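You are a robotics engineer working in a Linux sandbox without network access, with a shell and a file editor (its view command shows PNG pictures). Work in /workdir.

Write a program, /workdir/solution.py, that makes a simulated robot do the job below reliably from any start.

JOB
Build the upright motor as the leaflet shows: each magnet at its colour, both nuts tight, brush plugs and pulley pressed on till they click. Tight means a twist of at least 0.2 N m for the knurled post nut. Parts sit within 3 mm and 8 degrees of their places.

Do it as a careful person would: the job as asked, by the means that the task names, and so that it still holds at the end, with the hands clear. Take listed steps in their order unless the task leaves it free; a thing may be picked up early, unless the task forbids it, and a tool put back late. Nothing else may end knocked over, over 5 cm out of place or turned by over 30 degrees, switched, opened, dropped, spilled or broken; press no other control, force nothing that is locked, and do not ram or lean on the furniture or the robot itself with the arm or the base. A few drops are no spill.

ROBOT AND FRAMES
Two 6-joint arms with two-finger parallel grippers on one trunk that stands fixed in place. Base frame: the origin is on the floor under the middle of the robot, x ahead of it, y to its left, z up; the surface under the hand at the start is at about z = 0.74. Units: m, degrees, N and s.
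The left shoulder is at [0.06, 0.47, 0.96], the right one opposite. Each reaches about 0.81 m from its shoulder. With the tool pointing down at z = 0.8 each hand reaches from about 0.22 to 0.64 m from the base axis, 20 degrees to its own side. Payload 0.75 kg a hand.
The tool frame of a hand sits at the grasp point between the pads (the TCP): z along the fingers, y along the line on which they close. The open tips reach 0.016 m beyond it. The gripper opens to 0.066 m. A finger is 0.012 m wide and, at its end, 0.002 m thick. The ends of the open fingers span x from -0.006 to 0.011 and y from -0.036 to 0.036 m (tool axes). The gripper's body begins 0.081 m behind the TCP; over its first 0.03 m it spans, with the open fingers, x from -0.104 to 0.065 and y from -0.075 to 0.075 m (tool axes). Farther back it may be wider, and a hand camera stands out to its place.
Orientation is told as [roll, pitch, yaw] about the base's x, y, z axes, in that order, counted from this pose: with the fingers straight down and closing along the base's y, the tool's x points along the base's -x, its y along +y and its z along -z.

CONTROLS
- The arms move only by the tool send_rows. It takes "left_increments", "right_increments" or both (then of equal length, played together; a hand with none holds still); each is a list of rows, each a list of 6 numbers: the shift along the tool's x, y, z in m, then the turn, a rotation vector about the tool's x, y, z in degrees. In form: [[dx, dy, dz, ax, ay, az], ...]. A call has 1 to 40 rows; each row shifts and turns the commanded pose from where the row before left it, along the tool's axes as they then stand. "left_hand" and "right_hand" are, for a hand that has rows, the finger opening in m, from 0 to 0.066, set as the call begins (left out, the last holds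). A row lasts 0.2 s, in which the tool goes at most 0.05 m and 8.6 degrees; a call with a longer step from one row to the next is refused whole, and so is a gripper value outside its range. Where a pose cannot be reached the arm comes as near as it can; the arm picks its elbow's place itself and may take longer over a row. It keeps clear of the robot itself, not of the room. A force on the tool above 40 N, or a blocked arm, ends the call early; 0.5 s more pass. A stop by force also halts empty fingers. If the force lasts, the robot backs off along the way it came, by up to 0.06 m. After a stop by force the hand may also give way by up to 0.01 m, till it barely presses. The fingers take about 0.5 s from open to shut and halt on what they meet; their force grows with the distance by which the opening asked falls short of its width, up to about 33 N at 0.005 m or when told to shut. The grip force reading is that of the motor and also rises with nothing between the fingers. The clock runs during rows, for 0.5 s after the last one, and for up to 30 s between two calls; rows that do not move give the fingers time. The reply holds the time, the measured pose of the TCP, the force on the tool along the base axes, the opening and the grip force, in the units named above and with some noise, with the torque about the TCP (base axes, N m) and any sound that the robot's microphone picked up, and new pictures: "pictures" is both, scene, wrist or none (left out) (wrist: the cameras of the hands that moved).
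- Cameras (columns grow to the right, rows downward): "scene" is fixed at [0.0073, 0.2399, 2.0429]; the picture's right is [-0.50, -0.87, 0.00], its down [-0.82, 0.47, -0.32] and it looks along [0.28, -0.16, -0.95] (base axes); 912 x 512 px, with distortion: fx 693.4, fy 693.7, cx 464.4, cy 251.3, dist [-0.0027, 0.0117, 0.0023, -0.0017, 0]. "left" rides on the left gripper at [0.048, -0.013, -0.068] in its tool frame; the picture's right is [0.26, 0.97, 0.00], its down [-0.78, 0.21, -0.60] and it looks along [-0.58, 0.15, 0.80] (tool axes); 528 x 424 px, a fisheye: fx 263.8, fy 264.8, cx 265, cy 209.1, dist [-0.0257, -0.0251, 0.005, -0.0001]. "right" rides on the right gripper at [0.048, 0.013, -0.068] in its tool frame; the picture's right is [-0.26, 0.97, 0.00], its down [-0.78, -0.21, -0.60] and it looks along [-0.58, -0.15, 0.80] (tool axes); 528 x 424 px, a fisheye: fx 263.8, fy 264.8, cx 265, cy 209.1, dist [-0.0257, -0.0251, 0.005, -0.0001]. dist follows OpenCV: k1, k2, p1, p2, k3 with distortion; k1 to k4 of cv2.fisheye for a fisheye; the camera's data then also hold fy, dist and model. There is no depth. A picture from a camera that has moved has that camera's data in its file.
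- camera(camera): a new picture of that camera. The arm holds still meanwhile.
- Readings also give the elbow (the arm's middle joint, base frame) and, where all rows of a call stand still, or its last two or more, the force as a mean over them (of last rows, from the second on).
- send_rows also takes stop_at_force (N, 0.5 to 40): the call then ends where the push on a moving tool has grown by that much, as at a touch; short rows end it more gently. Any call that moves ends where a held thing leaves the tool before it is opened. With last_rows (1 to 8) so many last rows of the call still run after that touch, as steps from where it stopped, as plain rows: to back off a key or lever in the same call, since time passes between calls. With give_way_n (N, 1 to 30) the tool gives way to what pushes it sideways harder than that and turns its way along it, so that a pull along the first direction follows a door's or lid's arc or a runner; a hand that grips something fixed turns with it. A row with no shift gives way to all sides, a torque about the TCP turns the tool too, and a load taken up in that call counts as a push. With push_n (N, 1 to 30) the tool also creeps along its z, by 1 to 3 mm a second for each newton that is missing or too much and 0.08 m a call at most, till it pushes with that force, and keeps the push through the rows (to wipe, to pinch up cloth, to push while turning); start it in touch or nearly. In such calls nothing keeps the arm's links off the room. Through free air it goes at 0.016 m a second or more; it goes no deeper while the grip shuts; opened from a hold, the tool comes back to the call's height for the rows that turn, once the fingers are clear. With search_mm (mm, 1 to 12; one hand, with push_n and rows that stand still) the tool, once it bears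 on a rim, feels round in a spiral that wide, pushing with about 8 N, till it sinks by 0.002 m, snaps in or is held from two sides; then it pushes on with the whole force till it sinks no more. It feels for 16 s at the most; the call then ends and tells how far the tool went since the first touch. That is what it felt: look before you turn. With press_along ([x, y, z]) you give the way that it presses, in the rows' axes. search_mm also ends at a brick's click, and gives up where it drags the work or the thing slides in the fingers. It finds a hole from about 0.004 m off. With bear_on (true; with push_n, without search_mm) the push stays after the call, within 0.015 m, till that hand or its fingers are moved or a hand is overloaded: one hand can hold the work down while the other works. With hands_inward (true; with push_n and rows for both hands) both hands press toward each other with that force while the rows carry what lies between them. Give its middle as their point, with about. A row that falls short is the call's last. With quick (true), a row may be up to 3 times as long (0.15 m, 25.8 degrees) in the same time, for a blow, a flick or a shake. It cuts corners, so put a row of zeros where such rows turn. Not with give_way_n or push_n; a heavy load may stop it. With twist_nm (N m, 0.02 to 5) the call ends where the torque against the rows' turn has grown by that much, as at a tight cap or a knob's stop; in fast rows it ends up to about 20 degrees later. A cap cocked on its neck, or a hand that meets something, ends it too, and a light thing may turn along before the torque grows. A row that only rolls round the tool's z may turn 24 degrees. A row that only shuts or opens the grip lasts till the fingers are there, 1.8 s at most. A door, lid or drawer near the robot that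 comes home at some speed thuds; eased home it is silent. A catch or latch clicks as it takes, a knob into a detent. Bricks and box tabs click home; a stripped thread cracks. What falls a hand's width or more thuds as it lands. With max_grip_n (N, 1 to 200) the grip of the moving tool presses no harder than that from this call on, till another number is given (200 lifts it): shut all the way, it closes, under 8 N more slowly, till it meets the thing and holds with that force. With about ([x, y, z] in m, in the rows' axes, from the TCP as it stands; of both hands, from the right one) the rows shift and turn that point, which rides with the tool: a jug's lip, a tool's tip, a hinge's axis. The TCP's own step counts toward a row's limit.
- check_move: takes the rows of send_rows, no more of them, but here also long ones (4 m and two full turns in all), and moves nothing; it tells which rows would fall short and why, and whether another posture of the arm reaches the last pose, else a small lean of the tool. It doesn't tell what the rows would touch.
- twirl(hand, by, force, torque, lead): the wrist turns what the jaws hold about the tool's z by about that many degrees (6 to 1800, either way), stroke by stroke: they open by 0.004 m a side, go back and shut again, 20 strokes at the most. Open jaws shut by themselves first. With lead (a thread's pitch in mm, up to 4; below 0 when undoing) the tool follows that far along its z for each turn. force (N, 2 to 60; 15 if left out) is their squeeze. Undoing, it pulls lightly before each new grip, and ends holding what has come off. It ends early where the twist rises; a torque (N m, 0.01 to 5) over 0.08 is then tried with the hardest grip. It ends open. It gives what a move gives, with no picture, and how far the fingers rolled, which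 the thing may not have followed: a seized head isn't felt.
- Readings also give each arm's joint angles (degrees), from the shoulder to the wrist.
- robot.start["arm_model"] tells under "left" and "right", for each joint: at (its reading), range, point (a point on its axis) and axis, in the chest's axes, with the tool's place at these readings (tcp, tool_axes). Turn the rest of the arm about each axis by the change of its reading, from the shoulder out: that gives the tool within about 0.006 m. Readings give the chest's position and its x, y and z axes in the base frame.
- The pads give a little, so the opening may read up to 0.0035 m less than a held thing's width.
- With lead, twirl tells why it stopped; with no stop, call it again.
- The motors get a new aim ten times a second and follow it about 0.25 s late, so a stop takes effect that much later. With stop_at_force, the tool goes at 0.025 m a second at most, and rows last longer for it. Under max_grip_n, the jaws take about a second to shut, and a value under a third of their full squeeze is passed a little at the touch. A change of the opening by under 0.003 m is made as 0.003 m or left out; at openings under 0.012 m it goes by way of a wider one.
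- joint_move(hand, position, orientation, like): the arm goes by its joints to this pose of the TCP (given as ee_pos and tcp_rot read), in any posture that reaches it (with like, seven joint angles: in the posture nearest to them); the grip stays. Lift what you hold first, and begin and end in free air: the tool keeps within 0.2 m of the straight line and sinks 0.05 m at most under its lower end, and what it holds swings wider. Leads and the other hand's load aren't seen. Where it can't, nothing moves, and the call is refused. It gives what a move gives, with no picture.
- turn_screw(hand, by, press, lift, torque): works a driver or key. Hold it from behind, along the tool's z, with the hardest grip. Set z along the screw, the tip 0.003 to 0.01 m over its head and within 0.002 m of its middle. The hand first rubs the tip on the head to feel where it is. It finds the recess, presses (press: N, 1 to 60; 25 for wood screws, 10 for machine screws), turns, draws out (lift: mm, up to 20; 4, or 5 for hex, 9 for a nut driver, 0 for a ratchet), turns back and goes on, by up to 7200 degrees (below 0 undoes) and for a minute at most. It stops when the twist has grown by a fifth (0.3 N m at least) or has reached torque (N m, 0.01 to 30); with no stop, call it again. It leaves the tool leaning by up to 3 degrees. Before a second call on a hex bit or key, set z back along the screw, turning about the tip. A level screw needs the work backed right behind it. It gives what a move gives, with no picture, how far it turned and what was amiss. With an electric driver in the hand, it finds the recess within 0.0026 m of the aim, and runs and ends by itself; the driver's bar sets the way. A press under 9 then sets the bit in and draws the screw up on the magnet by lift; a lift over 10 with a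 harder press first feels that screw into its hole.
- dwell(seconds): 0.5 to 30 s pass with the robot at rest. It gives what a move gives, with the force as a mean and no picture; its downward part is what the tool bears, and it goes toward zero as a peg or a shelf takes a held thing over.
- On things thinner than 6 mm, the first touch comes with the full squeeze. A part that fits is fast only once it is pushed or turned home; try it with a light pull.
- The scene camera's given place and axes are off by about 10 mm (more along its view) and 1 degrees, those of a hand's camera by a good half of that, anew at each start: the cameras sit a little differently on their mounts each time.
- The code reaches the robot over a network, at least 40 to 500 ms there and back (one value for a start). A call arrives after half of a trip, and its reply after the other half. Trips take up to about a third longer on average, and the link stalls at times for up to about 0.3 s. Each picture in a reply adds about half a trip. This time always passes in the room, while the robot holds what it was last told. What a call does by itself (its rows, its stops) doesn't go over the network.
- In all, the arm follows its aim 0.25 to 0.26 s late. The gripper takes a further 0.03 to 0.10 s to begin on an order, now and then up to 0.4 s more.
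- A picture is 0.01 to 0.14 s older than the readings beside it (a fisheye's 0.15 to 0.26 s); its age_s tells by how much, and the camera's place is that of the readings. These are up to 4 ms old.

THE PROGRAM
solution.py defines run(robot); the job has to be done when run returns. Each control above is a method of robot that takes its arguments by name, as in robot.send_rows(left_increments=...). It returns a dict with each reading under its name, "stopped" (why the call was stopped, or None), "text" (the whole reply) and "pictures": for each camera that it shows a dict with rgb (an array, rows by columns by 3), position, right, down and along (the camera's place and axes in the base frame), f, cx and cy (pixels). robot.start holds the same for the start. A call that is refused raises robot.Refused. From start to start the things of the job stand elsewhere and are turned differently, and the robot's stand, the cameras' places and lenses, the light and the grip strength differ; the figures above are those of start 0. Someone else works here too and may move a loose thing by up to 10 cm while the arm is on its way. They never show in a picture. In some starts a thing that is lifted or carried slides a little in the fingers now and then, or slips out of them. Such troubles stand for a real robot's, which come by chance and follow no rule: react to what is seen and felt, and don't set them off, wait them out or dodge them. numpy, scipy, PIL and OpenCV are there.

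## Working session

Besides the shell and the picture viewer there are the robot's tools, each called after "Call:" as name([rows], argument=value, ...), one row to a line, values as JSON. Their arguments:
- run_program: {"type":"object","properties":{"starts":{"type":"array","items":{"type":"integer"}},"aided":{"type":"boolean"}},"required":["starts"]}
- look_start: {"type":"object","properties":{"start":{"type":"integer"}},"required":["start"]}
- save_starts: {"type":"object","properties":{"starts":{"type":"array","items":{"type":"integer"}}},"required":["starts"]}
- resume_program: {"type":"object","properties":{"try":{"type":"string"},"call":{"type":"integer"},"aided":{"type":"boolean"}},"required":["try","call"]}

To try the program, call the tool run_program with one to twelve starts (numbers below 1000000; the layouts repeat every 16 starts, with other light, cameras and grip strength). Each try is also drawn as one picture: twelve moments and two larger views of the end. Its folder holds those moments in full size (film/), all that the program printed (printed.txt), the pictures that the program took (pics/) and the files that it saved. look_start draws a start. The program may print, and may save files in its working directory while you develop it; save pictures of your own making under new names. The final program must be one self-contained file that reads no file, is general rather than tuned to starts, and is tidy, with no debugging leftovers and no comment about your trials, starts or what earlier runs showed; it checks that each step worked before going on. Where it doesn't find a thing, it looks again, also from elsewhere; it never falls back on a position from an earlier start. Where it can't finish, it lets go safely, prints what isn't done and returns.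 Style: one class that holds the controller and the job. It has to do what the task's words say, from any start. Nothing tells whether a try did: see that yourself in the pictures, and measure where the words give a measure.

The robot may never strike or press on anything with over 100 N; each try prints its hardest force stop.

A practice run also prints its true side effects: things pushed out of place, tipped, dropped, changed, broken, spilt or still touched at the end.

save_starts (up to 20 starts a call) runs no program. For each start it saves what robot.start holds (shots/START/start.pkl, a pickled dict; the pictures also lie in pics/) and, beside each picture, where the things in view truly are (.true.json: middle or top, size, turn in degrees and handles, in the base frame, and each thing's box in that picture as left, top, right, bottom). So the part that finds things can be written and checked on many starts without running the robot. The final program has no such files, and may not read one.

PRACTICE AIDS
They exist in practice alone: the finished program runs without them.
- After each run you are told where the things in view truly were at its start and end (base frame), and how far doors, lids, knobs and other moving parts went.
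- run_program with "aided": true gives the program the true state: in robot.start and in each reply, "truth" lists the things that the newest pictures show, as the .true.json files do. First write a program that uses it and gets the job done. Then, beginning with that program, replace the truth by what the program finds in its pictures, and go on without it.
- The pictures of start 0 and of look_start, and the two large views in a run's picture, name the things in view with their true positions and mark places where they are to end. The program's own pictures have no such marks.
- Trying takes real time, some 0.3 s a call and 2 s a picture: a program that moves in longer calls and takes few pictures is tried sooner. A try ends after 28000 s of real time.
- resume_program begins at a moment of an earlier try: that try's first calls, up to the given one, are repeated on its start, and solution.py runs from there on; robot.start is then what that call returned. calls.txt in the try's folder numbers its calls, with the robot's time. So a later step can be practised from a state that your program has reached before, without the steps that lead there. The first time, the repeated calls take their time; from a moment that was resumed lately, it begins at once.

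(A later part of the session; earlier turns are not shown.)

```bash
cd /workdir && cat src/e_control.py
```

```text
# ------------------------------------------------------------------ the controller and the job

WIDE_OPEN = 66.0
DECK_FRONT, DECK_TOP = 173.0, 866.0
JOINT_OFFSET_SPREAD = np.array([2.0, 1, 1, 3, 2, 3])
JOINT_STIFFNESS = np.array([43, 265, 227, 78, 37, 10.4])  # N m a radian
JOINT_READINESS = np.array([0.12, 0.08, 1, 1, 1, 1])  # waist and shoulder hardly follow small steps
SET_DOWN_COST = 5.0
NUT_OPENING = 36.0


def glancing(tools):
    """The cost of watching the fingertips from so low that distances along the table are hard to tell."""
    return (np.maximum(np.degrees(np.arccos(-tools[..., 2, :3] @ SIGHT)) - 45, 0) / 15) ** 2


def cheapest_chain(start, table, seat):
    """Stances (station, carry, place) from the start to the seat, with up to two stops on the table between."""
    relay = table.costs.min(2)
    remaining, onward = [seat.costs.min((1, 2))], []
    for _ in range(2):
        onward.append(relay + remaining[-1][:, None])
        remaining.append((relay + onward[-1].min(0)).min(1) + SET_DOWN_COST)
    totals = start.costs.min((1, 2)) + np.array(remaining)
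    if totals.min() == np.inf:
        return None
    stops, carry = np.unravel_index(totals.argmin(), totals.shape)
    chain = [(start, carry, 0)]
    for costs in onward[:stops][::-1]:
        place = (relay[carry] + costs.min(0)).argmin()
        chain += [(table, carry, place), (table, costs[:, place].argmin(), place)]
        carry = chain[-1][1]
    return chain + [(seat, carry, 0)]


class MotorBuilder:
    """Drives both arms and puts the motor together. A step that goes wrong raises a RuntimeError."""

    def __init__(self, robot):
        self.robot, self.reply = robot, robot.start
        self.table, self.foot, self.area = 740.0, None, None
        self.oriented, self.surveys, self.sightings = False, 0, []
        self.clicked = False
        self.parts = {name: Record(name=name, kind=kind, seat=seat, mouths=mouths, pose=None, last_seen=None, fitted=False,
                                   failures=[])
                      for name, kind, seat, mouths in (*STEPS, ('parts block', BLOCK, None, None))}
        self.arms = {}
        chest = shift(*np.multiply(robot.start['chest position'], 1000))
        for hand in HANDS:
            shoulder = apply(chest, np.multiply(robot.start['arm_model'][hand]['point'][1], 1000))
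            self.arms[hand] = Record(shoulder=shoulder, offsets=np.zeros(6), command=self.reading(hand),
                                     mount=self.camera_mount(hand), held=None, parked=False)

    # ---------------------------------------------------------- readings

    def reading(self, hand):
        pose = shift(*np.multiply(self.reply[hand + '_ee_pos'], 1000))
        pose[:3, :3] = Rotation.from_euler('xyz', self.reply[hand + '_tcp_rot'], degrees=True).as_matrix()
        return pose @ POINTING_DOWN

    def angles(self, hand):
        """The joint angles as the motors read them."""
        return joints(self.arms[hand].shoulder, self.reading(hand))

    def aims(self, hand):
        """The joint angles as they are commanded."""
        return joints(self.arms[hand].shoulder, self.arms[hand].command)

    def tool(self, hand):
        """Where the tool truly is."""
        arm = self.arms[hand]
        return forward(arm.shoulder, self.angles(hand) + arm.offsets)

    def carried(self, hand):
        """The true pose of what the hand holds."""
        return self.tool(hand) @ invert(self.arms[hand].held.grip)

    def opening(self, hand):
        return 1000 * self.reply[hand + '_gripper_width']

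    def camera_mount(self, hand):
        """The camera's true pose on the tool."""
        picture = self.reply['pictures'][hand]
        camera = shift(*np.multiply(picture['position'], 1000))
        camera[:3, :3] = Rotation.from_matrix(np.transpose([picture[k] for k in ('right', 'down', 'along')])).as_matrix()
        return locate_camera(picture, invert(self.reading(hand)) @ camera, self.opening(hand))

    def look(self, hand):
        self.send(hand, [], pictures='wrist')
        view = make_view(self.reply['pictures'][hand])
        view.hand, view.angles, view.jaws = hand, self.angles(hand), fingers(self.opening(hand))
        return self.situate(view)

    def situate(self, view):
        """Sets where a picture was taken from, by what is now known of the arm."""
        arm = self.arms[view.hand]
        tool = forward(arm.shoulder, view.angles + arm.offsets)
        view.camera, view.obstacles = tool @ arm.mount, [(view.jaws, tool)]
        return view

    # ---------------------------------------------------------- motion

    def play(self, hand, rows, end, opening=None, **options):
        """Plays rows that lead the command to the pose end. Tells why the robot stopped them, if it did."""
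        arm = self.arms[hand]
        options[hand + '_increments'] = (np.array(rows, float) / [1000, 1000, 1000, 1, 1, 1]).tolist()
        if opening is not None:
            options[hand + '_hand'] = float(np.clip(opening, 0, WIDE_OPEN)) / 1000
        try:
            self.reply = self.robot.send_rows(**options)
        except self.robot.Refused as refusal:
            raise RuntimeError(f'a move was refused: {refusal}') from refusal
        stopped = self.reply['stopped']
        arm.command = self.reading(hand) if stopped or 'out of reach' in self.reply['text'] else end
        arm.parked = False
        self.clicked |= any(sound in str(self.reply.get('heard')) for sound in ('snap', 'click'))
        self.debug('stopped', None, None, None, stopped) if stopped else None
        self.debug('heard', None, None, None, self.reply['heard']) if self.reply.get('heard') else None
        self.debug('reach', None, None, None, [l for l in self.reply['text'].split('\n') if 'reach' in l]) if 'out of reach' in self.reply['text'] else None
        if arm.held and self.opening(hand) < max(arm.held.width - 5, 1):
            part, arm.held = arm.held, None
            self.squeeze(hand, part.width + 5)
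            self.lose(part, self.tool(hand), 'is not between the fingers any more')
        return stopped

    def send(self, hand, path, rest=1, may_stop=False, **options):
        """Plays a path of joint angles, given as the motors are to read them. Tells whether it ran to its end."""
        arm = self.arms[hand]
        waypoints, commands = [arm.command, *(forward(arm.shoulder, q) for q in path)], []
        for a, b in zip(waypoints, waypoints[1:]):
            step = to_six(invert(a) @ b)
            count = int(max(length(step[:3]) / 45, length(step[3:]) / 8)) + 1
            commands += [blend(a, b, (i + 1) / count) for i in range(count)]
        commands += waypoints[-1:] * rest
        for first in range(0, len(commands), 40):
            rows, reached = [], arm.command
            for command in commands[first:first + 40]:
                step = to_six(invert(reached) @ command)
                rows.append(np.r_[step[:3].round(1), step[3:].round(2)])  # as the robot rounds them
                reached = reached @ from_six(rows[-1])
            stopped = self.play(hand, rows, reached, **options)
            if stopped and not may_stop:
                raise RuntimeError(f'the {hand} arm was {stopped}')
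            if stopped:
                return False
        return True

    def roll(self, hand, angle, step, wait=0, **options):
        """Turns the wrist alone, after waiting some rows for the fingers. Tells why it was stopped, if it was."""
        q, count = self.aims(hand), int(abs(angle) / step) + 1
        each = round(angle / count, 2)
        stopped = self.play(hand, [[0] * 6] * wait + [[0, 0, 0, 0, 0, each]] * count,
                            self.arms[hand].command @ turn('z', each * count), **options)
        if stopped:
            self.send(hand, [np.r_[q[:5], self.angles(hand)[5]]], rest=0, may_stop=True)
        return stopped

    def squeeze(self, hand, opening, **options):
        self.send(hand, [], rest=4, opening=opening, **options)

    def reachable(self, hand, tool, reach=590):
        """The pose, drawn toward the shoulder as far as is needed to reach it."""
        wrist = apply(tool, [0, 0, -WRIST_TO_TCP]) - self.arms[hand].shoulder
        spare = min(np.sqrt(reach ** 2 - wrist[2] ** 2) / length(wrist[:2]) - 1, 0)
        return shift(*(spare * wrist[:2])) @ tool

    def aloft(self, hand, tool):
        """The pose, raised until the hand and what it holds pass over everything on the table."""
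        points = skin_of(fingers(WIDE_OPEN) + HOUSING)
        held = self.arms[hand].held
        if held:
            points = np.vstack([points, apply(invert(held.grip), held.kind.skin)])
        return self.reachable(hand, shift(z=max(self.table + 132 - apply(tool, points)[:, 2].min(), 0)) @ tool)

    def travel(self, hand, goal, opening=None, rest=1):
        """Goes up, across and down to a true pose. The fingers take a new opening only when they are up."""
        arm = self.arms[hand]

        def upright_way(tool):
            heights = np.arange(0, self.aloft(hand, tool)[2, 3] - tool[2, 3], 14)
            return [joints(arm.shoulder, self.reachable(hand, shift(z=z) @ tool, 594)) - arm.offsets for z in heights]

        start = self.tool(hand)
        ends = [joints(arm.shoulder, self.aloft(hand, tool)) for tool in (start, goal)]
        count = int(np.abs(ends[1] - ends[0]) @ [1 / 3, 1 / 5, 1 / 5, 1 / 9, 1 / 9, 1 / 9]) + 2
        across = [joints(arm.shoulder, self.aloft(hand, forward(arm.shoulder, q))) - arm.offsets
                  for q in np.linspace(*ends, count)]
        up = upright_way(start)[1:] + across[:1]
        if opening is not None and len(up) > 1:
            self.send(hand, up, rest=0)
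            up = []
        self.send(hand, up + across + upright_way(goal)[::-1], rest=rest, opening=opening)

    def park(self, hand):
        side = HANDS[hand]
        if not self.arms[hand].parked:
            self.travel(hand, shift(300, side * 420, self.table + 260) @ turn('z', -side * 12) @ POINTING_DOWN, rest=0)
            self.arms[hand].parked = True

    def make_way_for(self, hand):
        for other in HANDS:
            if other != hand:
                self.park(other)

    def nearer_hand(self, pose):
        return min(HANDS, key=lambda hand: length(pose[:2, 3] - self.arms[hand].shoulder[:2]))

    def look_at(self, hand, place, distance, bearing=0, slant=25, roll=0):
        """Takes a picture from the shoulder's side that has a place on the table in its clear part."""
        arm, target = self.arms[hand], np.array([max(place[0], 240), place[1], self.table])
        facing = turn('z', heading(target - arm.shoulder) + HANDS[hand] * bearing)
        for lean in range(slant - 20, 50, 3):
            tool = facing @ turn('y', -lean) @ turn('z', roll) @ POINTING_DOWN
            sight = apply(tool @ turn('y', -20), [0, 0, distance])
            tool[:3, 3] = target - sight - apply(tool, arm.mount[:3, 3])
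            tool[:3, 3] += sight / sight[2] * max(self.table + 155 - tool[2, 3], 0)
            if length(apply(tool, [0, 0, -WRIST_TO_TCP]) - arm.shoulder) < 575:
                break
        self.make_way_for(hand)
        self.travel(hand, tool, WIDE_OPEN)
        return self.look(hand)

    # ---------------------------------------------------------- fine motion

    def glide(self, hand, goal, pace=8.0, **options):
        """Moves straight to a true pose, taking the joints' present lag along."""
        shoulder, start = self.arms[hand].shoulder, self.tool(hand)
        lag = self.aims(hand) - joints(shoulder, start)
        way = to_six(invert(start) @ goal)
        count = int(max(length(way[:3]) / pace, length(way[3:]) / 5)) + 1
        shares = np.linspace(0, 1, count + 1)[1:]
        self.send(hand, [joints(shoulder, blend(start, goal, share)) + lag for share in shares], **options)

    def lift(self, hand, height):
        self.glide(hand, self.reachable(hand, shift(z=height) @ self.tool(hand), 596), pace=5)

    def settle(self, hand, goal, tolerance=1.2, tries=5, point=FINGERTIP):
        """Corrects the arm in free air until a point on the tool is where it lies in a true pose."""
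        arm = self.arms[hand]
        for _ in range(tries):
            off = to_six(invert(goal @ shift(*point)) @ self.tool(hand) @ shift(*point))
            if length(off[:3]) < tolerance and length(off[3:5]) < 1 and abs(off[5]) < tolerance / 2:
                return
            if length(off[:3]) < 4 and length(off[3:5]) < 1:
                self.bounce(hand, self.steer(hand, self.aims(hand), point, -0.7 * goal[:3, :3] @ off[:3], -0.7 * off[5]))
            else:
                self.bounce(hand, self.aims(hand) + 0.8 * (joints(arm.shoulder, goal) - arm.offsets - self.angles(hand)))
        self.debug('unsettled', None, None, None, to_six(invert(goal @ shift(*point)) @ self.tool(hand) @ shift(*point)))

    def steer(self, hand, q, point, way, spin=0.0):
        """Joint angles that move a point on the tool a short way and spin the tool, by the joints that follow best."""
        shoulder = self.arms[hand].shoulder
        at = forward(shoulder, q) @ shift(*point)
        rates = np.transpose([to_six(invert(at) @ forward(shoulder, q + 0.01 * unit) @ shift(*point)) for unit in np.eye(6)])
        wanted = np.r_[way @ at[:3, :3] * 4 / max(length(way), 4), spin]
        return q + JOINT_READINESS * np.linalg.lstsq(100 * rates[[0, 1, 2, 5]] * JOINT_READINESS, wanted, rcond=None)[0]

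    def bounce(self, hand, q, height=22.0):
        """Comes down onto the joint angles from above, which takes up the play and repeats better than a small step."""
        shoulder = self.arms[hand].shoulder
        up = joints(shoulder, self.reachable(hand, shift(z=height) @ forward(shoulder, q), 600)) - q
        self.send(hand, [q + share * up for share in (1, 1, 1, 0.7, 0.45, 0.3, 0.15, 0)], give_way_n=30)

    def loaded(self, hand, q, point, force):
        """Joint aims that make the arm, stopped at the angles q, press down with a force at a point on the tool."""
        shoulder = self.arms[hand].shoulder
        levers = [apply(forward(shoulder, q + 0.01 * unit) - forward(shoulder, q), point)[2] for unit in np.eye(6)]
        return q - np.degrees(force * np.array(levers) / np.radians(10) / JOINT_STIFFNESS)

    # ---------------------------------------------------------- planning

    def strain(self, hand, tools):
        """How awkward tool poses are for an arm; infinite where it cannot work."""
        shoulder = self.arms[hand].shoulder
        q, reach = joints(shoulder, tools), length(tools[..., :3, 3] - WRIST_TO_TCP * tools[..., :3, 2] - shoulder)
        cost = ((np.maximum(reach - 550, 0) / 25) ** 2 + (np.maximum(40 - q[..., 4], 0) / 15) ** 2
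                + (q[..., 3] / 100) ** 2 + (q[..., 5] / 130) ** 2 + 7.5 * (1 + tools[..., 2, 2]) + 30 * tools[..., 2, 1] ** 2)
        lowest = (tools[..., 2, :3] @ HOUSING_CORNERS.T).min(-1) + tools[..., 2, 3]
        works = ((reach < 592) & (reach > 250) & (q[..., 4] > 18) & (q[..., 4] < 118) & (np.abs(q[..., 3]) < 130)
                 & (np.abs(q[..., 5]) < 165) & (lowest > self.table + 10))
        return np.where(works, cost, np.inf)

    def scenery(self, without=None):
        """The bodies that stand on the table, with their poses."""
        return [(FOOT, self.foot)] + [(part.kind.body, part.pose) for part in self.parts.values()
                                      if part is not without and part.pose is not None]

    def cloud(self, without):
        return np.vstack([apply(pose, skin_of(body)) for body, pose in self.scenery(without)])

    def crowding(self, hand, tool, opening, cloud):
        """The cost of having the hand so near to the robot's own body and to other things."""
        arm, jaws = self.arms[hand], fingers(opening)
        points = apply(forward(arm.shoulder, joints(arm.shoulder, tool) - arm.offsets), skin_of(jaws + HOUSING))
        if ((points[:, 0] < DECK_FRONT) & (points[:, 2] < DECK_TOP)).any():
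            return np.inf
        room = min(clearance(jaws, tool, cloud), clearance(HOUSING, tool, cloud) - 4)
        return np.inf if room < 1.2 else (max(7 - room, 0) / 2.5) ** 2

    def free_opening(self, hand, tool, part):
        """How wide the fingers can open round a part without coming near anything else."""
        cloud = self.cloud(part)
        openings = [min(part.width + spare, WIDE_OPEN) for spare in (26, 20, 15, 11, 8, 5)]
        return min(openings, key=lambda opening: min(self.crowding(hand, tool, opening, cloud), 20 + opening)
                   - opening * (0.125 - abs(tool[2, 1])))

    def free_places(self, part, rest):
        """The part's poses in this rest on bare table, within the area that the parts came from."""
        radius = length(apply(rest, part.kind.skin)[:, :2]).max()
        spots = self.foot[:2, 3] + lattice((300, 300), (30, 30))
        spots = spots[self.area.find_simplex(spots) >= 0]
        spots = spots[KDTree(self.cloud(part)[:, :2]).query(spots)[0] > radius + 25]
        yaws = (0,) if turns_freely(part.kind, rest) else range(0, 360, 20)
        return [shift(*spot, self.table) @ turn('z', yaw) @ rest for spot in spots for yaw in yaws]

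    def route(self, part, rest):
        """The next carry of a part: to its seat, or to a place on the table, in this rest, from which it gets there.

        The chain of stances is chosen by strain; crowding, which takes longer to reckon, is added for those chosen.
        """
        kind, cloud = part.kind, self.cloud(part)
        carries = list(carries_for(kind, tilt(part.pose) > 45))

        def station(poses, rise, spare, inexact):
            costs = [np.maximum(*(self.strain(carry.hand, shift(z=z) @ poses @ carry.grip) for z in (0, rise)))
                     + (0 if carry.exact else inexact) for carry in carries]
            return Record(poses=poses, costs=np.array(costs), spare=spare, checked=set())

        places = self.free_places(part, rest)
        start = station(equivalents(kind, [part.pose], range(-32, 33, 8)), 40, 8, 1)
        table = station(equivalents(kind, places), 40, 10, 1) if places else start
        seat = station(equivalents(kind, [shift(z=3) @ self.foot @ part.seat @ kind.entry]),
                       part.mouths[0].height - part.seat[2, 3] + 11, 5, np.inf)
        seat.costs += [glancing(seat.poses @ carry.grip) for carry in carries]
        for failure in part.failures:
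            start.costs[[carry.hand == failure.hand and np.abs(carry.grip - failure.grip)[:3, :3].max() < 0.15
                         for carry in carries]] += 3
        settled = False
        while not settled:
            chain, settled = cheapest_chain(start, table, seat), True
            if not chain:
                return None
            for stop, i, place in chain:
                stance, carry = (i, place, stop.costs[i, place].argmin()), carries[i]
                if stance not in stop.checked:
                    tool = stop.poses[stance[1:]] @ carry.grip
                    stop.costs[stance] += self.crowding(carry.hand, tool, carry.width + stop.spare, cloud)
                    stop.checked.add(stance)
                    settled = False
        plan = carries[chain[0][1]]
        plan.start, plan.end = (stop.poses[place, stop.costs[i, place].argmin()] for stop, i, place in chain[:2])
        plan.seat = invert(self.foot) @ shift(z=-3) @ plan.end if chain[1][0] is seat else None
        self.debug('route', None, None, None, (part.name, [(carries[c].hand[0], round(float(stop.costs[c, p].min()), 1)) for stop, c, p in chain], tilt(plan.start @ plan.grip @ POINTING_DOWN), tilt(plan.end @ plan.grip @ POINTING_DOWN), plan.width))
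        return plan

    def plan_carry(self, part):
        """Plans for a part. Where that cannot be taken, a loose one of the same kind takes its turn."""
        twins = [other for other in self.parts.values()
                 if other.kind is part.kind and other is not part and other.pose is not None and not other.fitted]
        for twin in (part, *twins):
            part.pose, twin.pose = twin.pose, part.pose
            for rest in sorted(part.kind.rests, key=lambda pose: length(pose[2, :3] - part.pose[2, :3])):
                plan = self.route(part, rest)
                if plan:
                    return plan
        raise RuntimeError(f'no arm can take the {part.name} to its place')

    def stance_over(self, part, point, opening):
        """The hand and tool pose that most easily bring the fingers' toe to a true point on a fitted part."""
        cloud, best = self.cloud(part), (np.inf, None, None)
        options = [(hand, shift(*point) @ turn('z', bearing) @ turn('y', -lean) @ POINTING_DOWN @ shift(*-TOE))
                   for hand in HANDS for bearing in range(0, 360, 15) for lean in range(0, 31, 5)]
        for cost, hand, tool in sorted(((self.strain(*option), *option) for option in options), key=lambda row: row[0]):
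            if cost < best[0]:
                best = min(best, (cost + self.crowding(hand, tool, opening, cloud), hand, tool), key=lambda row: row[0])
        if best[1] is None:
            raise RuntimeError(f'no arm can reach the {part.name} on the motor')
        return best[1:]
```

```bash
cd /workdir && cat src/f_seeing.py
```

```text
    # ---------------------------------------------------------- finding things

    def debug(self, *a): pass

    def note_sighting(self, view, pose):
        """Adds a view of the foot, then solves for the foot's place and for both arms' joint offsets."""
        self.sightings.append((view.hand, view.angles, invert(view.camera) @ pose))

        def unpack(x):
            return shift(*x[:3]) @ turn('z', x[3]), {'left': x[4:10], 'right': x[10:]}

        def errors(x):
            foot, offsets = unpack(x)
            found = [(x[2] - 740) / 3, x[4:10] / JOINT_OFFSET_SPREAD, x[10:] / JOINT_OFFSET_SPREAD]
            for hand, q, seen in self.sightings:
                arm = self.arms[hand]
                error = to_six(invert(foot) @ forward(arm.shoulder, q + offsets[hand]) @ arm.mount @ seen)
                found.append(error / [0.5, 0.5, 0.5, 0.25, 0.25, 0.2])
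            return np.hstack(found)

        start = np.r_[pose[:3, 3], heading(pose[:2, 0]), self.arms['left'].offsets, self.arms['right'].offsets]
        foot, offsets = unpack(least_squares(errors, start, loss='soft_l1', f_scale=2).x)
        self.move_motor(foot)
        self.table = foot[2, 3]
        for hand in HANDS:
            self.arms[hand].offsets = offsets[hand]

    def move_motor(self, foot):
        for part in self.parts.values():
            if part.fitted:
                part.pose = foot @ invert(self.foot) @ part.pose
        self.foot = foot

    def find_foot(self, hand):
        middle = np.array([430, 0]) if self.foot is None else self.foot[:2, 3]
        for offset in ((0, 0), (0, 130), (0, -130), (-100, 0), (100, 0)):
            view = self.look_at(hand, middle + offset, 290)
            found = spot_foot(view, self.table, [(part.kind.body, part.seat) for part in self.parts.values() if part.fitted])
            if self.foot is not None:
                found = max(found, refit_foot(view, self.foot, 8, self.scenery()[1:]), key=lambda fitted: fitted.support)
            self.debug('spot', None, FOOT, found, hand)
            if found.support > 0.6 and found.seen > 100:
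                self.note_sighting(view, found.pose)
                return view
        raise RuntimeError('the motor foot is nowhere to be seen')

    def survey(self, hand):
        """Pictures of this arm's side of the table. Those that show the foot tell how far the joints lie from their readings."""
        round_foot = [((0, 0), 235, 0, 35, 50), ((0, 0), 235, 0, 35, -50), ((0, 0), 240, -20, 45, 0), ((0, 0), 240, 20, 25, 0)]
        veer = (0, 25, -25)[self.surveys % 3]
        round_table = [((x, HANDS[hand] * y), 250, 0, 17 + x // 20, veer)
                       for x, y in ((140, 60), (-140, 30), (-150, 130), (-140, 230), (0, 230), (140, 220))]
        views = [self.find_foot(hand)]
        for offset, *stance in round_foot + round_table:
            views.append(self.look_at(hand, self.foot[:2, 3] + offset, *stance))
            found = refit_foot(views[-1], self.foot, 8, self.scenery()[1:])
            self.debug('calibrate', None, FOOT, found, to_six(invert(self.foot) @ found.pose))
            if found.support > 0.7 - 0.08 * self.parts['ring'].fitted and found.seen > 100:
                self.note_sighting(views[-1], found.pose)
        if sum(sighting[0] == hand for sighting in self.sightings) < 5:
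            raise RuntimeError('the motor foot is not seen in one place from all sides')
        return views

    def get_bearings(self):
        """Calibrates both arms and finds all loose parts."""
        loose = [part for part in self.parts.values() if not part.fitted]
        for part in loose:
            part.pose = part.last_seen = None
        self.oriented, self.sightings = False, []
        views = self.survey('right') + self.survey('left')
        self.spot_parts([self.situate(view) for view in views], loose, self.foot[:2, 3] + [15, 15], (230, 315))
        self.oriented, self.surveys = True, self.surveys + 1
        if self.area is None:
            places = [pose[:2, 3] for _, pose in self.scenery()]
            self.area = Delaunay(np.vstack([places, self.foot[:2, 3] + lattice((100, 150), (100, 150))]))

    def spot_parts(self, views, parts, middle, span):
        """Finds loose parts within a span round a place: the large ones first, and each in its usual rest first."""
        corner, size = middle - span, (2 * np.array(span) / CELL).astype(int)
        plan_at = cache(lambda height: edge_plan(views, corner, size, self.table + height))
        for usual, part in product((True, False), sorted(parts, key=lambda part: -len(part.kind.skin))):
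            kind, others = part.kind, self.scenery()
            rests = kind.rests[:1] + [shift(z=kind.sunk)] * bool(kind.sunk) if usual else kind.rests[1:]
            if part.pose is not None or not rests:
                continue
            free = np.ones(size, np.float32)
            for body, pose in others:
                if body is not BLOCK.body:
                    cells = ((apply(pose, skin_of(body))[:, :2] - corner) / CELL).astype(np.int32)
                    cv2.fillConvexPoly(free, cv2.convexHull(cells[:, ::-1].copy()), 0)
            found = max((examine(views, kind, shift(*corner, self.table) @ pose, others)
                         for rest in rests for pose in likely_places(plan_at, free, kind, rest)), key=lambda rated: rated.merit)
            self.debug('spotted', None, None, found, (part.name, found.merit, apply(invert(self.foot) @ found.pose, kind.middle), tilt(found.pose)))
            if found.merit > 0.48:
                part.pose = found.pose

    def lose(self, part, near, how):
        part.pose, part.last_seen, part.fitted = None, near, False
        raise RuntimeError(f'the {part.name} {how}')

    def find(self, part):
        """Makes sure that the foot and this part are known, and looks for what has gone astray."""
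        for lost in self.parts.values():
            if self.oriented and lost.last_seen is not None:
                hand, near, lost.last_seen = self.nearer_hand(lost.last_seen), lost.last_seen[:2, 3], None
                views = [self.look_at(hand, near + offset, 225, slant=20)
                         for offset in ((50, 60), (50, -60), (-60, -60), (-60, 60))]
                self.spot_parts(views, [lost], near, (150, 150))
        if part.pose is None or not self.oriented:
            self.get_bearings()
        if part.pose is None:
            raise RuntimeError(f'the {part.name} is nowhere to be seen')

    # ---------------------------------------------------------- measuring from near by

    def refit_loose(self, part, view, doubt):
        """Fits a loose part that lies within so many mm of where it was last seen."""
        others, middle = self.scenery(part), shift(*apply(part.pose, part.kind.middle))
        yaws = (0,) if turns_freely(part.kind, part.pose) else range(-9, 10, 3)
        poses = [middle @ turn('z', yaw) @ invert(middle) @ part.pose for yaw in yaws]
        poses = search(view, part.kind.body, poses, lattice((doubt, doubt, 0), (doubt / 10, doubt / 10, 1)), 1.2, others)
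        return fit_resting([view], part.kind, poses[:3], others)

    def confirm(self, part, view, doubt):
        """Measures a loose part anew. Seen from low down, a small shift is rather put down to the table's height."""
        found = self.refit_loose(part, view, doubt)
        self.debug('rest', view, part.kind.body, found, (part.name, to_six(invert(part.pose) @ found.pose)))
        if found.support < 0.55:
            self.lose(part, part.pose, 'is not where it was')
        before, now = (apply(pose, part.kind.middle) for pose in (part.pose, found.pose))
        sight = now - view.camera[:3, 3]
        trust = sight / np.square([doubt / 4, doubt / 4, 0.7])
        part.pose = shift(*sight * (trust @ (before - now)) / (trust @ sight)) @ found.pose

    def confirm_neighbours(self, part, view):
        """Checks that the loose things in plain sight round a part have not been moved."""
        for other in self.parts.values():
            if other is not part and other.pose is not None and not other.fitted:
                skin = apply(other.pose, other.kind.skin)
                if length(skin.mean(0) - view.camera[:3, 3]) < 260 and in_sight(view, skin, self.scenery(other)).mean() > 0.8:
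                    found = self.refit_loose(other, view, 6)
                    self.debug('neighbour', None, None, found, other.name)
                    if found.support < 0.35:
                        self.lose(other, other.pose, 'is not where it was')

    def refit_held(self, hand, view):
        """Measures how the part sits between the fingers, in which it only turns when it has struck something.

        The picture tells little of its distance, so that is kept unless the part has slid up or down.
        """
        arm, tool = self.arms[hand], self.tool(hand)
        part, expected, others = arm.held, self.carried(hand), self.scenery()
        body, pivot = part.kind.body, tool @ shift(*FINGERTIP) @ turn('y', heading(SIGHT[::-2]))
        angles, play = (range(-18, 19, 3), 2) if part.struck else ((0,), 0.05)

        def change(found):
            return to_six(invert(pivot) @ found.pose @ invert(expected) @ pivot)

        def merit(found):
            return found.seen * (found.support - 0.3 - length(change(found) * [1, 2, 1, 0.5, 0.5, 0.5]) / 90)

        poses = [pivot @ turn('y', angle) @ invert(pivot) @ expected for angle in angles]
        poses = search(view, body, poses, lattice((5, 2, 8), (0.5, 0.5, 1)) @ pivot[:3, :3].T, 1.0, others)
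        found = max((fit([view], body, pose, [1.5, 0.5, 1.5, play + 0.3, play, play + 0.5], others, frame=pivot)
                     for pose in (expected, *poses[:5])), key=merit)
        moved, up = change(found)[:3] - [0, 0, part.illusion], pivot[2, :3]
        trust = up / np.square([0.4, 2, 1.2])
        slide, noise = trust @ moved / (trust @ up), max(2.2, 3.5 / np.sqrt(trust @ up))
        slide *= slide < -noise or part.struck and slide > noise
        found = fit([view], body, found.pose, [1.5, 0.5, 0.1, play + 0.3, play, play + 0.5], others, frame=pivot,
                    prior=shift(z=slide) @ expected)
        self.debug('held', view, body, found, (change(found), 'loose', moved, 'slide', slide))
        if found.support > 0.45:
            part.grip = invert(found.pose) @ tool
            part.illusion = np.clip(part.illusion + 0.5 * (moved[2] - slide * up[2]), -2, 2)
        view.obstacles.append((body, self.carried(hand)))
        return found.support > 0.45

    def refit_motor(self, view):
        """Measures the foot anew, and takes the fitted parts along with it."""
        others = self.scenery()[1:]
        level = shift(*self.foot[:2, 3], self.table) @ turn('z', heading(self.foot[:2, 0]))
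        for doubt, yaws in ((4, (0,)), (24, range(-15, 16, 3))):
            shifts = lattice((doubt, doubt, 0), (doubt / 16, doubt / 16, 1))
            pose = search(view, FOOT, [level @ turn('z', yaw) for yaw in yaws], shifts, 1.2, others)[0]
            found = fit([view], FOOT, pose, [2, 2, 0.3, 0.05, 0.05, 1], others)
            self.debug('foot', view if found.support < 0.7 else None, FOOT, found, to_six(invert(self.foot) @ found.pose))
            if found.seen < 50:
                return
            if found.support > 0.6:
                self.move_motor(found.pose)
                return
        if found.support < 0.45 and found.seen > 100:
            self.oriented = False
            raise RuntimeError('the motor foot is not where it was')

    def refit_host(self, part, view):
        """Measures how a fitted part lies within its play."""
        seat, others = self.foot @ part.seat, self.scenery(part)
        play, lean = (0.2, 3) if part.kind is ARMATURE else (1, 0)
        poses = [seat @ from_six([0, 0, 0, *angles]) for angles in lattice((lean, lean, 0), (1, 1, 1))]
        poses = search(view, part.kind.body, poses, lattice((2 * play, 2 * play, 0), (0.4, 0.4, 1)), 1.0, others)
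        spread = [play, play, 0.3, lean + 0.05, lean + 0.05, 1 if part.kind is BRIDGE else 0.01]
        found = best_fit([view], part.kind.body, [part.pose, *poses[:3]], spread, others, prior=seat)
        self.debug('host', view, part.kind.body, found, (part.name, to_six(invert(seat) @ found.pose)))
        if found.support > 0.6 and found.seen > 40:
            part.pose = found.pose

    def gap_under(self, part, view):
        """Measures how far above its seat a part stands in the motor; infinite if it is not seen there."""
        self.refit_motor(view)
        seat, others = self.foot @ part.seat, self.scenery(part)
        poses = [search(view, part.kind.body, [shift(z=z) @ seat], lattice((2, 2, 1), (0.5, 0.5, 1)), 1.0, others)[0]
                 for z in (0, 3, 6, 9)]
        spread = [0.4, 0.4, 3, 2, 2, 0.01 if part.kind.spins is ALL_ROUND else 4]
        found = best_fit([view], part.kind.body, poses, spread, others, prior=seat)
        self.debug('placed', view, part.kind.body, found, to_six(invert(seat) @ found.pose))
        if found.support < 0.62 or found.seen < 20 or not lines_up(part.kind, seat, found.pose):
            return np.inf
        part.pose = found.pose
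        return found.pose[2, 3] - seat[2, 3]

    def check_seated(self, hand, part, proud):
        """Checks from where the hand is, and if need be from elsewhere, that a part is down on its seat."""
        gap = self.gap_under(part, self.look(hand))
        for bearing in (-15, 20):
            if gap > proud + 2.6:
                gap = min(gap, self.gap_under(part, self.look_at(hand, self.foot[:2, 3], 215, bearing, 40)))
        if gap == np.inf:
            self.lose(part, self.foot, 'is not on its seat')
        if gap > proud + 2.6:
            part.fitted = False
            raise RuntimeError(f'the {part.name} stands {gap:.0f} mm above its seat')
```

```bash
cd /workdir && cat src/g_handling.py; cat dev/wrapper.py; cat build
```

```text
    # ---------------------------------------------------------- taking and putting

    def pick(self, part, plan):
        hand, arm = plan.hand, self.arms[plan.hand]
        part.pose, part.width = plan.start, plan.width
        rise = apply(part.pose, part.kind.skin)[:, 2].max() - apply(part.pose @ plan.grip, FINGERTIP)[2] + 10
        self.make_way_for(hand)
        self.travel(hand, self.reachable(hand, shift(z=rise + 28) @ part.pose @ plan.grip), WIDE_OPEN)
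        view = self.look(hand)
        self.confirm(part, view, 12)
        self.confirm_neighbours(part, view)
        part.failures.append(plan)  # until it has come off
        goal = part.pose @ plan.grip
        self.glide(hand, shift(z=rise) @ goal, opening=self.free_opening(hand, goal, part))
        self.settle(hand, shift(z=rise) @ goal, 2.0)
        self.confirm(part, self.look(hand), 4)
        goal = part.pose @ plan.grip
        goal[2, 3] += max(self.table + 0.6 - apply(goal, skin_of(fingers(self.opening(hand))))[:, 2].min(), 0)
        self.glide(hand, goal, pace=4)
        self.settle(hand, goal, 2.0, 2)
        self.debug('at grasp', None, None, None, to_six(invert(goal) @ self.tool(hand)))
        opening = self.opening(hand)
        self.squeeze(hand, 0, max_grip_n=200)
        self.debug('shut', None, None, None, (self.opening(hand), self.reply[hand + '_finger_force']))
        if abs(self.opening(hand) + 1 - part.width) > min(4, part.width / 2 + 0.5):
            self.squeeze(hand, opening)
            self.lose(part, part.pose, 'was not gripped well')
        grip = invert(part.pose) @ self.tool(hand)
        part.grip = grip @ shift(y=(invert(grip) @ plan.grip)[1, 3])
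        part.home, part.pose, arm.held = part.pose, None, part
        part.struck, part.illusion = False, 0.0
        self.lift(hand, 30)
        self.refit_held(hand, self.look(hand))

    def let_go(self, hand, pose):
        arm = self.arms[hand]
        part, arm.held = arm.held, None
        part.pose = pose
        self.squeeze(hand, self.free_opening(hand, self.tool(hand), part))
        self.lift(hand, 36)

    def set_down(self, hand, pose):
        """Puts the held part on the table."""
        part = self.arms[hand].held
        self.travel(hand, self.reachable(hand, shift(z=25) @ pose @ part.grip))
        self.refit_held(hand, self.look(hand))
        self.glide(hand, shift(z=8) @ pose @ part.grip)
        self.settle(hand, shift(z=8) @ pose @ part.grip, 2.0, 3)
        self.glide(hand, shift(z=-3) @ pose @ part.grip, pace=2)
        self.debug('set down', None, None, None, to_six(invert(pose) @ self.carried(hand)))
        self.let_go(hand, shift(*self.carried(hand)[:2, 3] - pose[:2, 3]) @ pose)

    def empty_hands(self):
        for hand, arm in self.arms.items():
            if arm.held:
                self.set_down(hand, arm.held.home)

    # ---------------------------------------------------------- putting a part in

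    def over_seat(self, seat, mouth, height=0):
        """The true pose of a part on its way down to its seat, at a height over one of its mouths."""
        pose = shift(z=mouth.height + height - seat[2, 3]) @ seat @ shift(mouth.aside)
        result = self.foot @ pose
        if mouth.host:
            host = self.parts[mouth.host]
            result[:2, 3] = (host.pose @ invert(host.seat) @ pose)[:2, 3]
        return result

    def align(self, hand, seat):
        """Holds the part just over its first mouth and measures both anew."""
        part = self.arms[hand].held
        mouth = part.mouths[0]
        self.travel(hand, self.reachable(hand, self.over_seat(seat, mouth, 18) @ part.grip, 594))
        for hover, tolerance in ((12, 2.5), (6, 1.2), (6, 1.2)):
            before = self.over_seat(seat, mouth, hover) @ part.grip
            self.settle(hand, before, tolerance, point=invert(part.grip)[:3, 3])
            view = self.look(hand)
            seen = self.refit_held(hand, view)
            self.refit_motor(view)
            if mouth.host:
                self.refit_host(self.parts[mouth.host], view)
            change = to_six(invert(before) @ self.over_seat(seat, mouth, hover) @ part.grip)
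            if seen and hover == 6 and length(change) < 1.2:
                return
        if not seen:
            raise RuntimeError(f'the {part.name} cannot be made out between the fingers')

    def thread(self, hand, place, play, lift, doubt, pecks):
        """Pecks about a true point, ever deeper, until the held part's lower end sinks in or shifts in the fingers."""
        arm, part, width = self.arms[hand], self.arms[hand].held, self.opening(hand)
        point, spots = invert(part.grip)[:3, 3], lattice((4.5, 4.5), (0.3, 0.3))
        sight = (self.tool(hand)[:3, :3] @ SIGHT)[:2]
        vague = (0.45 / (sight @ sight + 1e-6) + 0.4) * (spots @ sight) ** 2
        belief = np.exp(-0.5 * (length(spots) ** 2 - vague) / doubt ** 2)
        nearby = length(spots[:, None] - spots) < play
        self.bounce(hand, self.aims(hand), lift - 8)
        at = self.carried(hand)[:3, 3] - place
        self.debug('dry', None, None, None, at)
        q = joints(arm.shoulder, shift(z=-5.2 - at[2]) @ arm.command)
        for _ in range(pecks):
            aim = spots[(nearby @ belief).argmax()]
            q = self.steer(hand, q, point, np.r_[0.7 * (aim - at[:2]), -0.4])
            self.bounce(hand, q, lift)
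            at = self.carried(hand)[:3, 3] - place
            self.debug('peck', None, None, None, (place[2] - self.table, aim, at, self.reply[hand + '_wrist_force'], self.opening(hand)))
            if at[2] < -2.3:
                excess = at[:2] * max(1 - 0.7 * play / length(at[:2]), 0)
                part.grip = invert(shift(*-excess) @ self.carried(hand)) @ self.tool(hand)
                return True
            if abs(self.opening(hand) - width) > 0.5:
                break
            belief *= 1 - 0.8 * np.exp(-0.5 * (length(spots - at[:2]) / (0.6 * play)) ** 2)
        return False

    def lower(self, hand, goal):
        """Lowers the held part toward a true pose, and tells how far above it the part has stayed."""
        self.glide(hand, shift(*goal[:3, 3] - self.carried(hand)[:3, 3]) @ self.tool(hand), pace=3)
        self.debug('lower', None, None, None, (goal[2, 3] - self.table, self.carried(hand)[:3, 3] - goal[:3, 3], self.reply[hand + '_wrist_force']))
        return self.carried(hand)[2, 3] - goal[2, 3]

    def enter(self, hand, seat, doubt, pecks):
        """Takes the held part through its mouths and down to its seat. Tells whether it has got there."""
        part = self.arms[hand].held
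        for mouth in part.mouths:
            depth = part.mouths[0].height - mouth.height
            if depth and self.lower(hand, self.over_seat(seat, mouth, 3)) > 6:
                return False
            lift = min(depth + 9, 27) if depth else 27
            if not self.thread(hand, self.over_seat(seat, mouth)[:3, 3], mouth.play, lift, doubt, pecks):
                return False
        return self.lower(hand, self.over_seat(seat, mouth, seat[2, 3] + part.kind.proud - 3 - mouth.height)) < 7

    def put_in(self, hand, seat):
        part, self.clicked = self.arms[hand].held, False
        for doubt, pecks in ((0.9, 5), (1.3, 6), (1.7, 8), (2.0, 8)):
            self.align(hand, seat)
            if self.enter(hand, seat, doubt, pecks) or self.clicked:
                break
            part.struck = True
        else:
            raise RuntimeError(f'the {part.name} does not go in')
        if part.kind.fastening == 'press':
            self.press(hand, apply(invert(part.grip), part.kind.hold), 30)
        part.fitted = True
        self.let_go(hand, self.foot @ shift(z=part.kind.proud) @ part.seat)
        self.check_seated(hand, part, part.kind.proud)

    def bring(self, part):
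        """Takes a loose part to its seat, by way of the table where one carry will not do."""
        for _ in range(4):
            plan = self.plan_carry(part)
            self.pick(part, plan)
            if plan.seat is not None:
                self.put_in(plan.hand, plan.seat)
                return
            self.set_down(plan.hand, plan.end)
            part.failures.pop()
        raise RuntimeError(f'the {part.name} gets no nearer to its place')

    # ---------------------------------------------------------- pressing home

    def press(self, hand, point, most):
        """Presses down ever harder at a point on the tool, until something clicks."""
        q = self.aims(hand)
        for force in range(5, most + 1, 5):
            if self.clicked or not self.send(hand, [self.loaded(hand, q, point, force)], rest=2, may_stop=True):
                break
            self.debug('press', None, None, None, (force, apply(invert(self.foot) @ self.tool(hand), point), self.reply[hand + '_wrist_force']))
        self.send(hand, [q], may_stop=True)

    def press_home(self, part):
        """Presses on a part with the fingertips; they straddle the shaft that comes through the pulley."""
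        top, opening = [0, 0, 2 * part.kind.middle[2]], 9 if part.kind is PULLEY else 0
        hand, tool = self.stance_over(part, apply(part.pose, top), opening)
        self.make_way_for(hand)
        self.travel(hand, self.reachable(hand, shift(z=30) @ tool), 40)
        self.gap_under(part, self.look(hand))
        tool = shift(*apply(part.pose, top) - apply(tool, TOE)) @ tool
        self.glide(hand, shift(z=9) @ tool, opening=opening)
        self.settle(hand, shift(z=9) @ tool, tries=7)
        self.glide(hand, shift(z=-2) @ tool, pace=2)
        self.press(hand, TOE, 45)
        self.lift(hand, 40)
        self.squeeze(hand, 40)
        self.check_seated(hand, part, 0)
        if not self.clicked:
            raise RuntimeError(f'the {part.name} has not clicked')

    # ---------------------------------------------------------- the nuts

    def nut_stance(self, hand, nut, height):
        """Tool pose with the wrist's axis through a nut and the fingertips at a height, as upright as the arm reaches."""
        shoulder, at = self.arms[hand].shoulder, apply(self.foot, [*nut.seat[:2, 3], height])
        lean = np.degrees(np.arcsin(max(length(at[:2] - shoulder[:2]) - 582, 0) / (WRIST_TO_TCP + FINGERTIP[2])))
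        return shift(*at) @ turn('z', heading(at - shoulder)) @ turn('y', -lean) @ POINTING_DOWN @ shift(z=-FINGERTIP[2])

    def wind_back(self, hand, nut, angle, point):
        """Opens, turns the wrist back to an angle and brings a point on the tool back into the nut."""
        for attempt in range(4):
            off = apply(self.tool(hand), point) - apply(self.foot @ nut.seat, [0, 0, 7.5])
            if attempt and length(off) < 2:
                break
            q = self.steer(hand, self.aims(hand), point, -0.5 * off)
            self.send(hand, [q], opening=NUT_OPENING)
            self.roll(hand, angle - q[5], 23, wait=3 if attempt else 0)
        self.debug('centred', None, None, None, (attempt, off))

    def tighten(self, hand, nut, twist):
        """Turns a nut with the hardest grip, pressing down to hold the foot. Tells whether the twist was reached."""
        self.wind_back(hand, nut, -25, np.array([2.2, 0, 14]))
        self.squeeze(hand, 0, max_grip_n=200)
        q, gripped = self.aims(hand), self.opening(hand) > NUT.width - 4
        self.send(hand, [self.loaded(hand, q, FINGERTIP, 6)], rest=2)
        self.debug('loaded', None, None, None, (self.opening(hand), apply(invert(self.foot) @ self.tool(hand), FINGERTIP), self.reply[hand + '_wrist_force']))
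        tight = gripped and 'torque' in str(self.roll(hand, 45, 1.5, twist_nm=twist))
        self.debug('tightened', None, None, None, (self.opening(hand), self.angles(hand)[5], np.dot(self.reply[hand + '_torque'], self.reading(hand)[:3, 2]), apply(invert(self.foot) @ self.tool(hand), FINGERTIP)))
        if tight:
            self.roll(hand, 8, 1.5)
            self.debug('extra', None, None, None, (self.opening(hand), self.angles(hand)[5], np.dot(self.reply[hand + '_torque'], self.reading(hand)[:3, 2])))
        self.send(hand, [np.r_[q[:5], self.angles(hand)[5]]], may_stop=True)
        self.squeeze(hand, NUT_OPENING)
        return tight

    def run_down(self, hand, nut):
        """Turns a nut in strokes of a light grip until it is down on the bridge."""
        signs = 0
        for _ in range(16):
            self.wind_back(hand, nut, -140, np.array([0, 0, 16.0]))
            gap = self.gap_under(nut, self.look(hand))
            if gap == np.inf:
                self.check_seated(hand, nut, NUT.proud)
                raise RuntimeError(f'the {nut.name} was out of sight')
            signs += gap < 0.3
            stopped = self.roll(hand, 280, 14, wait=7, opening=0, max_grip_n=9, twist_nm=0.06)
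            if stopped and gap < 2.5 or signs > 2:
                return
        raise RuntimeError(f'the {nut.name} does not run down')

    def screw_down(self, nut):
        hand = self.nearer_hand(nut.pose)
        self.make_way_for(hand)
        self.travel(hand, self.reachable(hand, self.nut_stance(hand, nut, 118), 594), NUT_OPENING)
        self.refit_motor(self.look(hand))
        self.glide(hand, self.nut_stance(hand, nut, 95), pace=4)
        self.settle(hand, self.nut_stance(hand, nut, 95), 1.5)
        self.roll(hand, -140 - self.aims(hand)[5], 23, wait=3)  # the arm sags onto its aim while the wrist turns
        self.run_down(hand, nut)
        tight = any(self.tighten(hand, nut, twist) for twist in (0.25, 0.23, 0.21))
        self.lift(hand, 30)
        self.check_seated(hand, nut, 0)
        if not tight:
            raise RuntimeError(f'the {nut.name} is not tight')

    # ---------------------------------------------------------- the job

    def install(self, part):
        """Does one step of the leaflet, and begins it anew after a mishap. Tells whether it is done."""
        for _ in range(6):
            try:
                self.empty_hands()
                self.find(part)
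                if not part.fitted:
                    self.bring(part)
                if part.kind.fastening == 'screw':
                    self.screw_down(part)
                elif part.kind.fastening == 'press' and not self.clicked:
                    self.press_home(part)
                return True
            except RuntimeError as mishap:
                print(f'{part.name}: {mishap}')
                self.debug('MISHAP', None, None, None, mishap)
        return False

    def stand_clear(self):
        for _ in range(3):
            try:
                self.empty_hands()
                for hand in HANDS:
                    self.park(hand)
                return
            except RuntimeError as mishap:
                print(f'while standing clear: {mishap}')

    def build(self):
        to_do = [name for name, *_ in STEPS]
        while to_do and self.install(self.parts[to_do[0]]):
            self.debug('DONE', None, None, None, to_do[0])
            del to_do[0]
        self.stand_clear()
        print('Not done: ' + ', '.join(to_do) if to_do else 'The motor is built.')


def run(robot):
    MotorBuilder(robot).build()
import sys, traceback
sys.path.insert(0, '/workdir/dev')
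from rig import Logged, instrument
import motor


def run(robot):
    R = Logged(robot)
    try:
        b = motor.MotorBuilder(R)
        instrument(b, R)
        b.build()
        print('time', R.log[-1]['r']['time_s'], 'calls', len(R.log))
    except Exception:
        traceback.print_exc(file=sys.stdout)
    finally:
        R.save()
#!/bin/bash
cd /workdir; cat src/[a-z]_*.py > dev/motor.py
```

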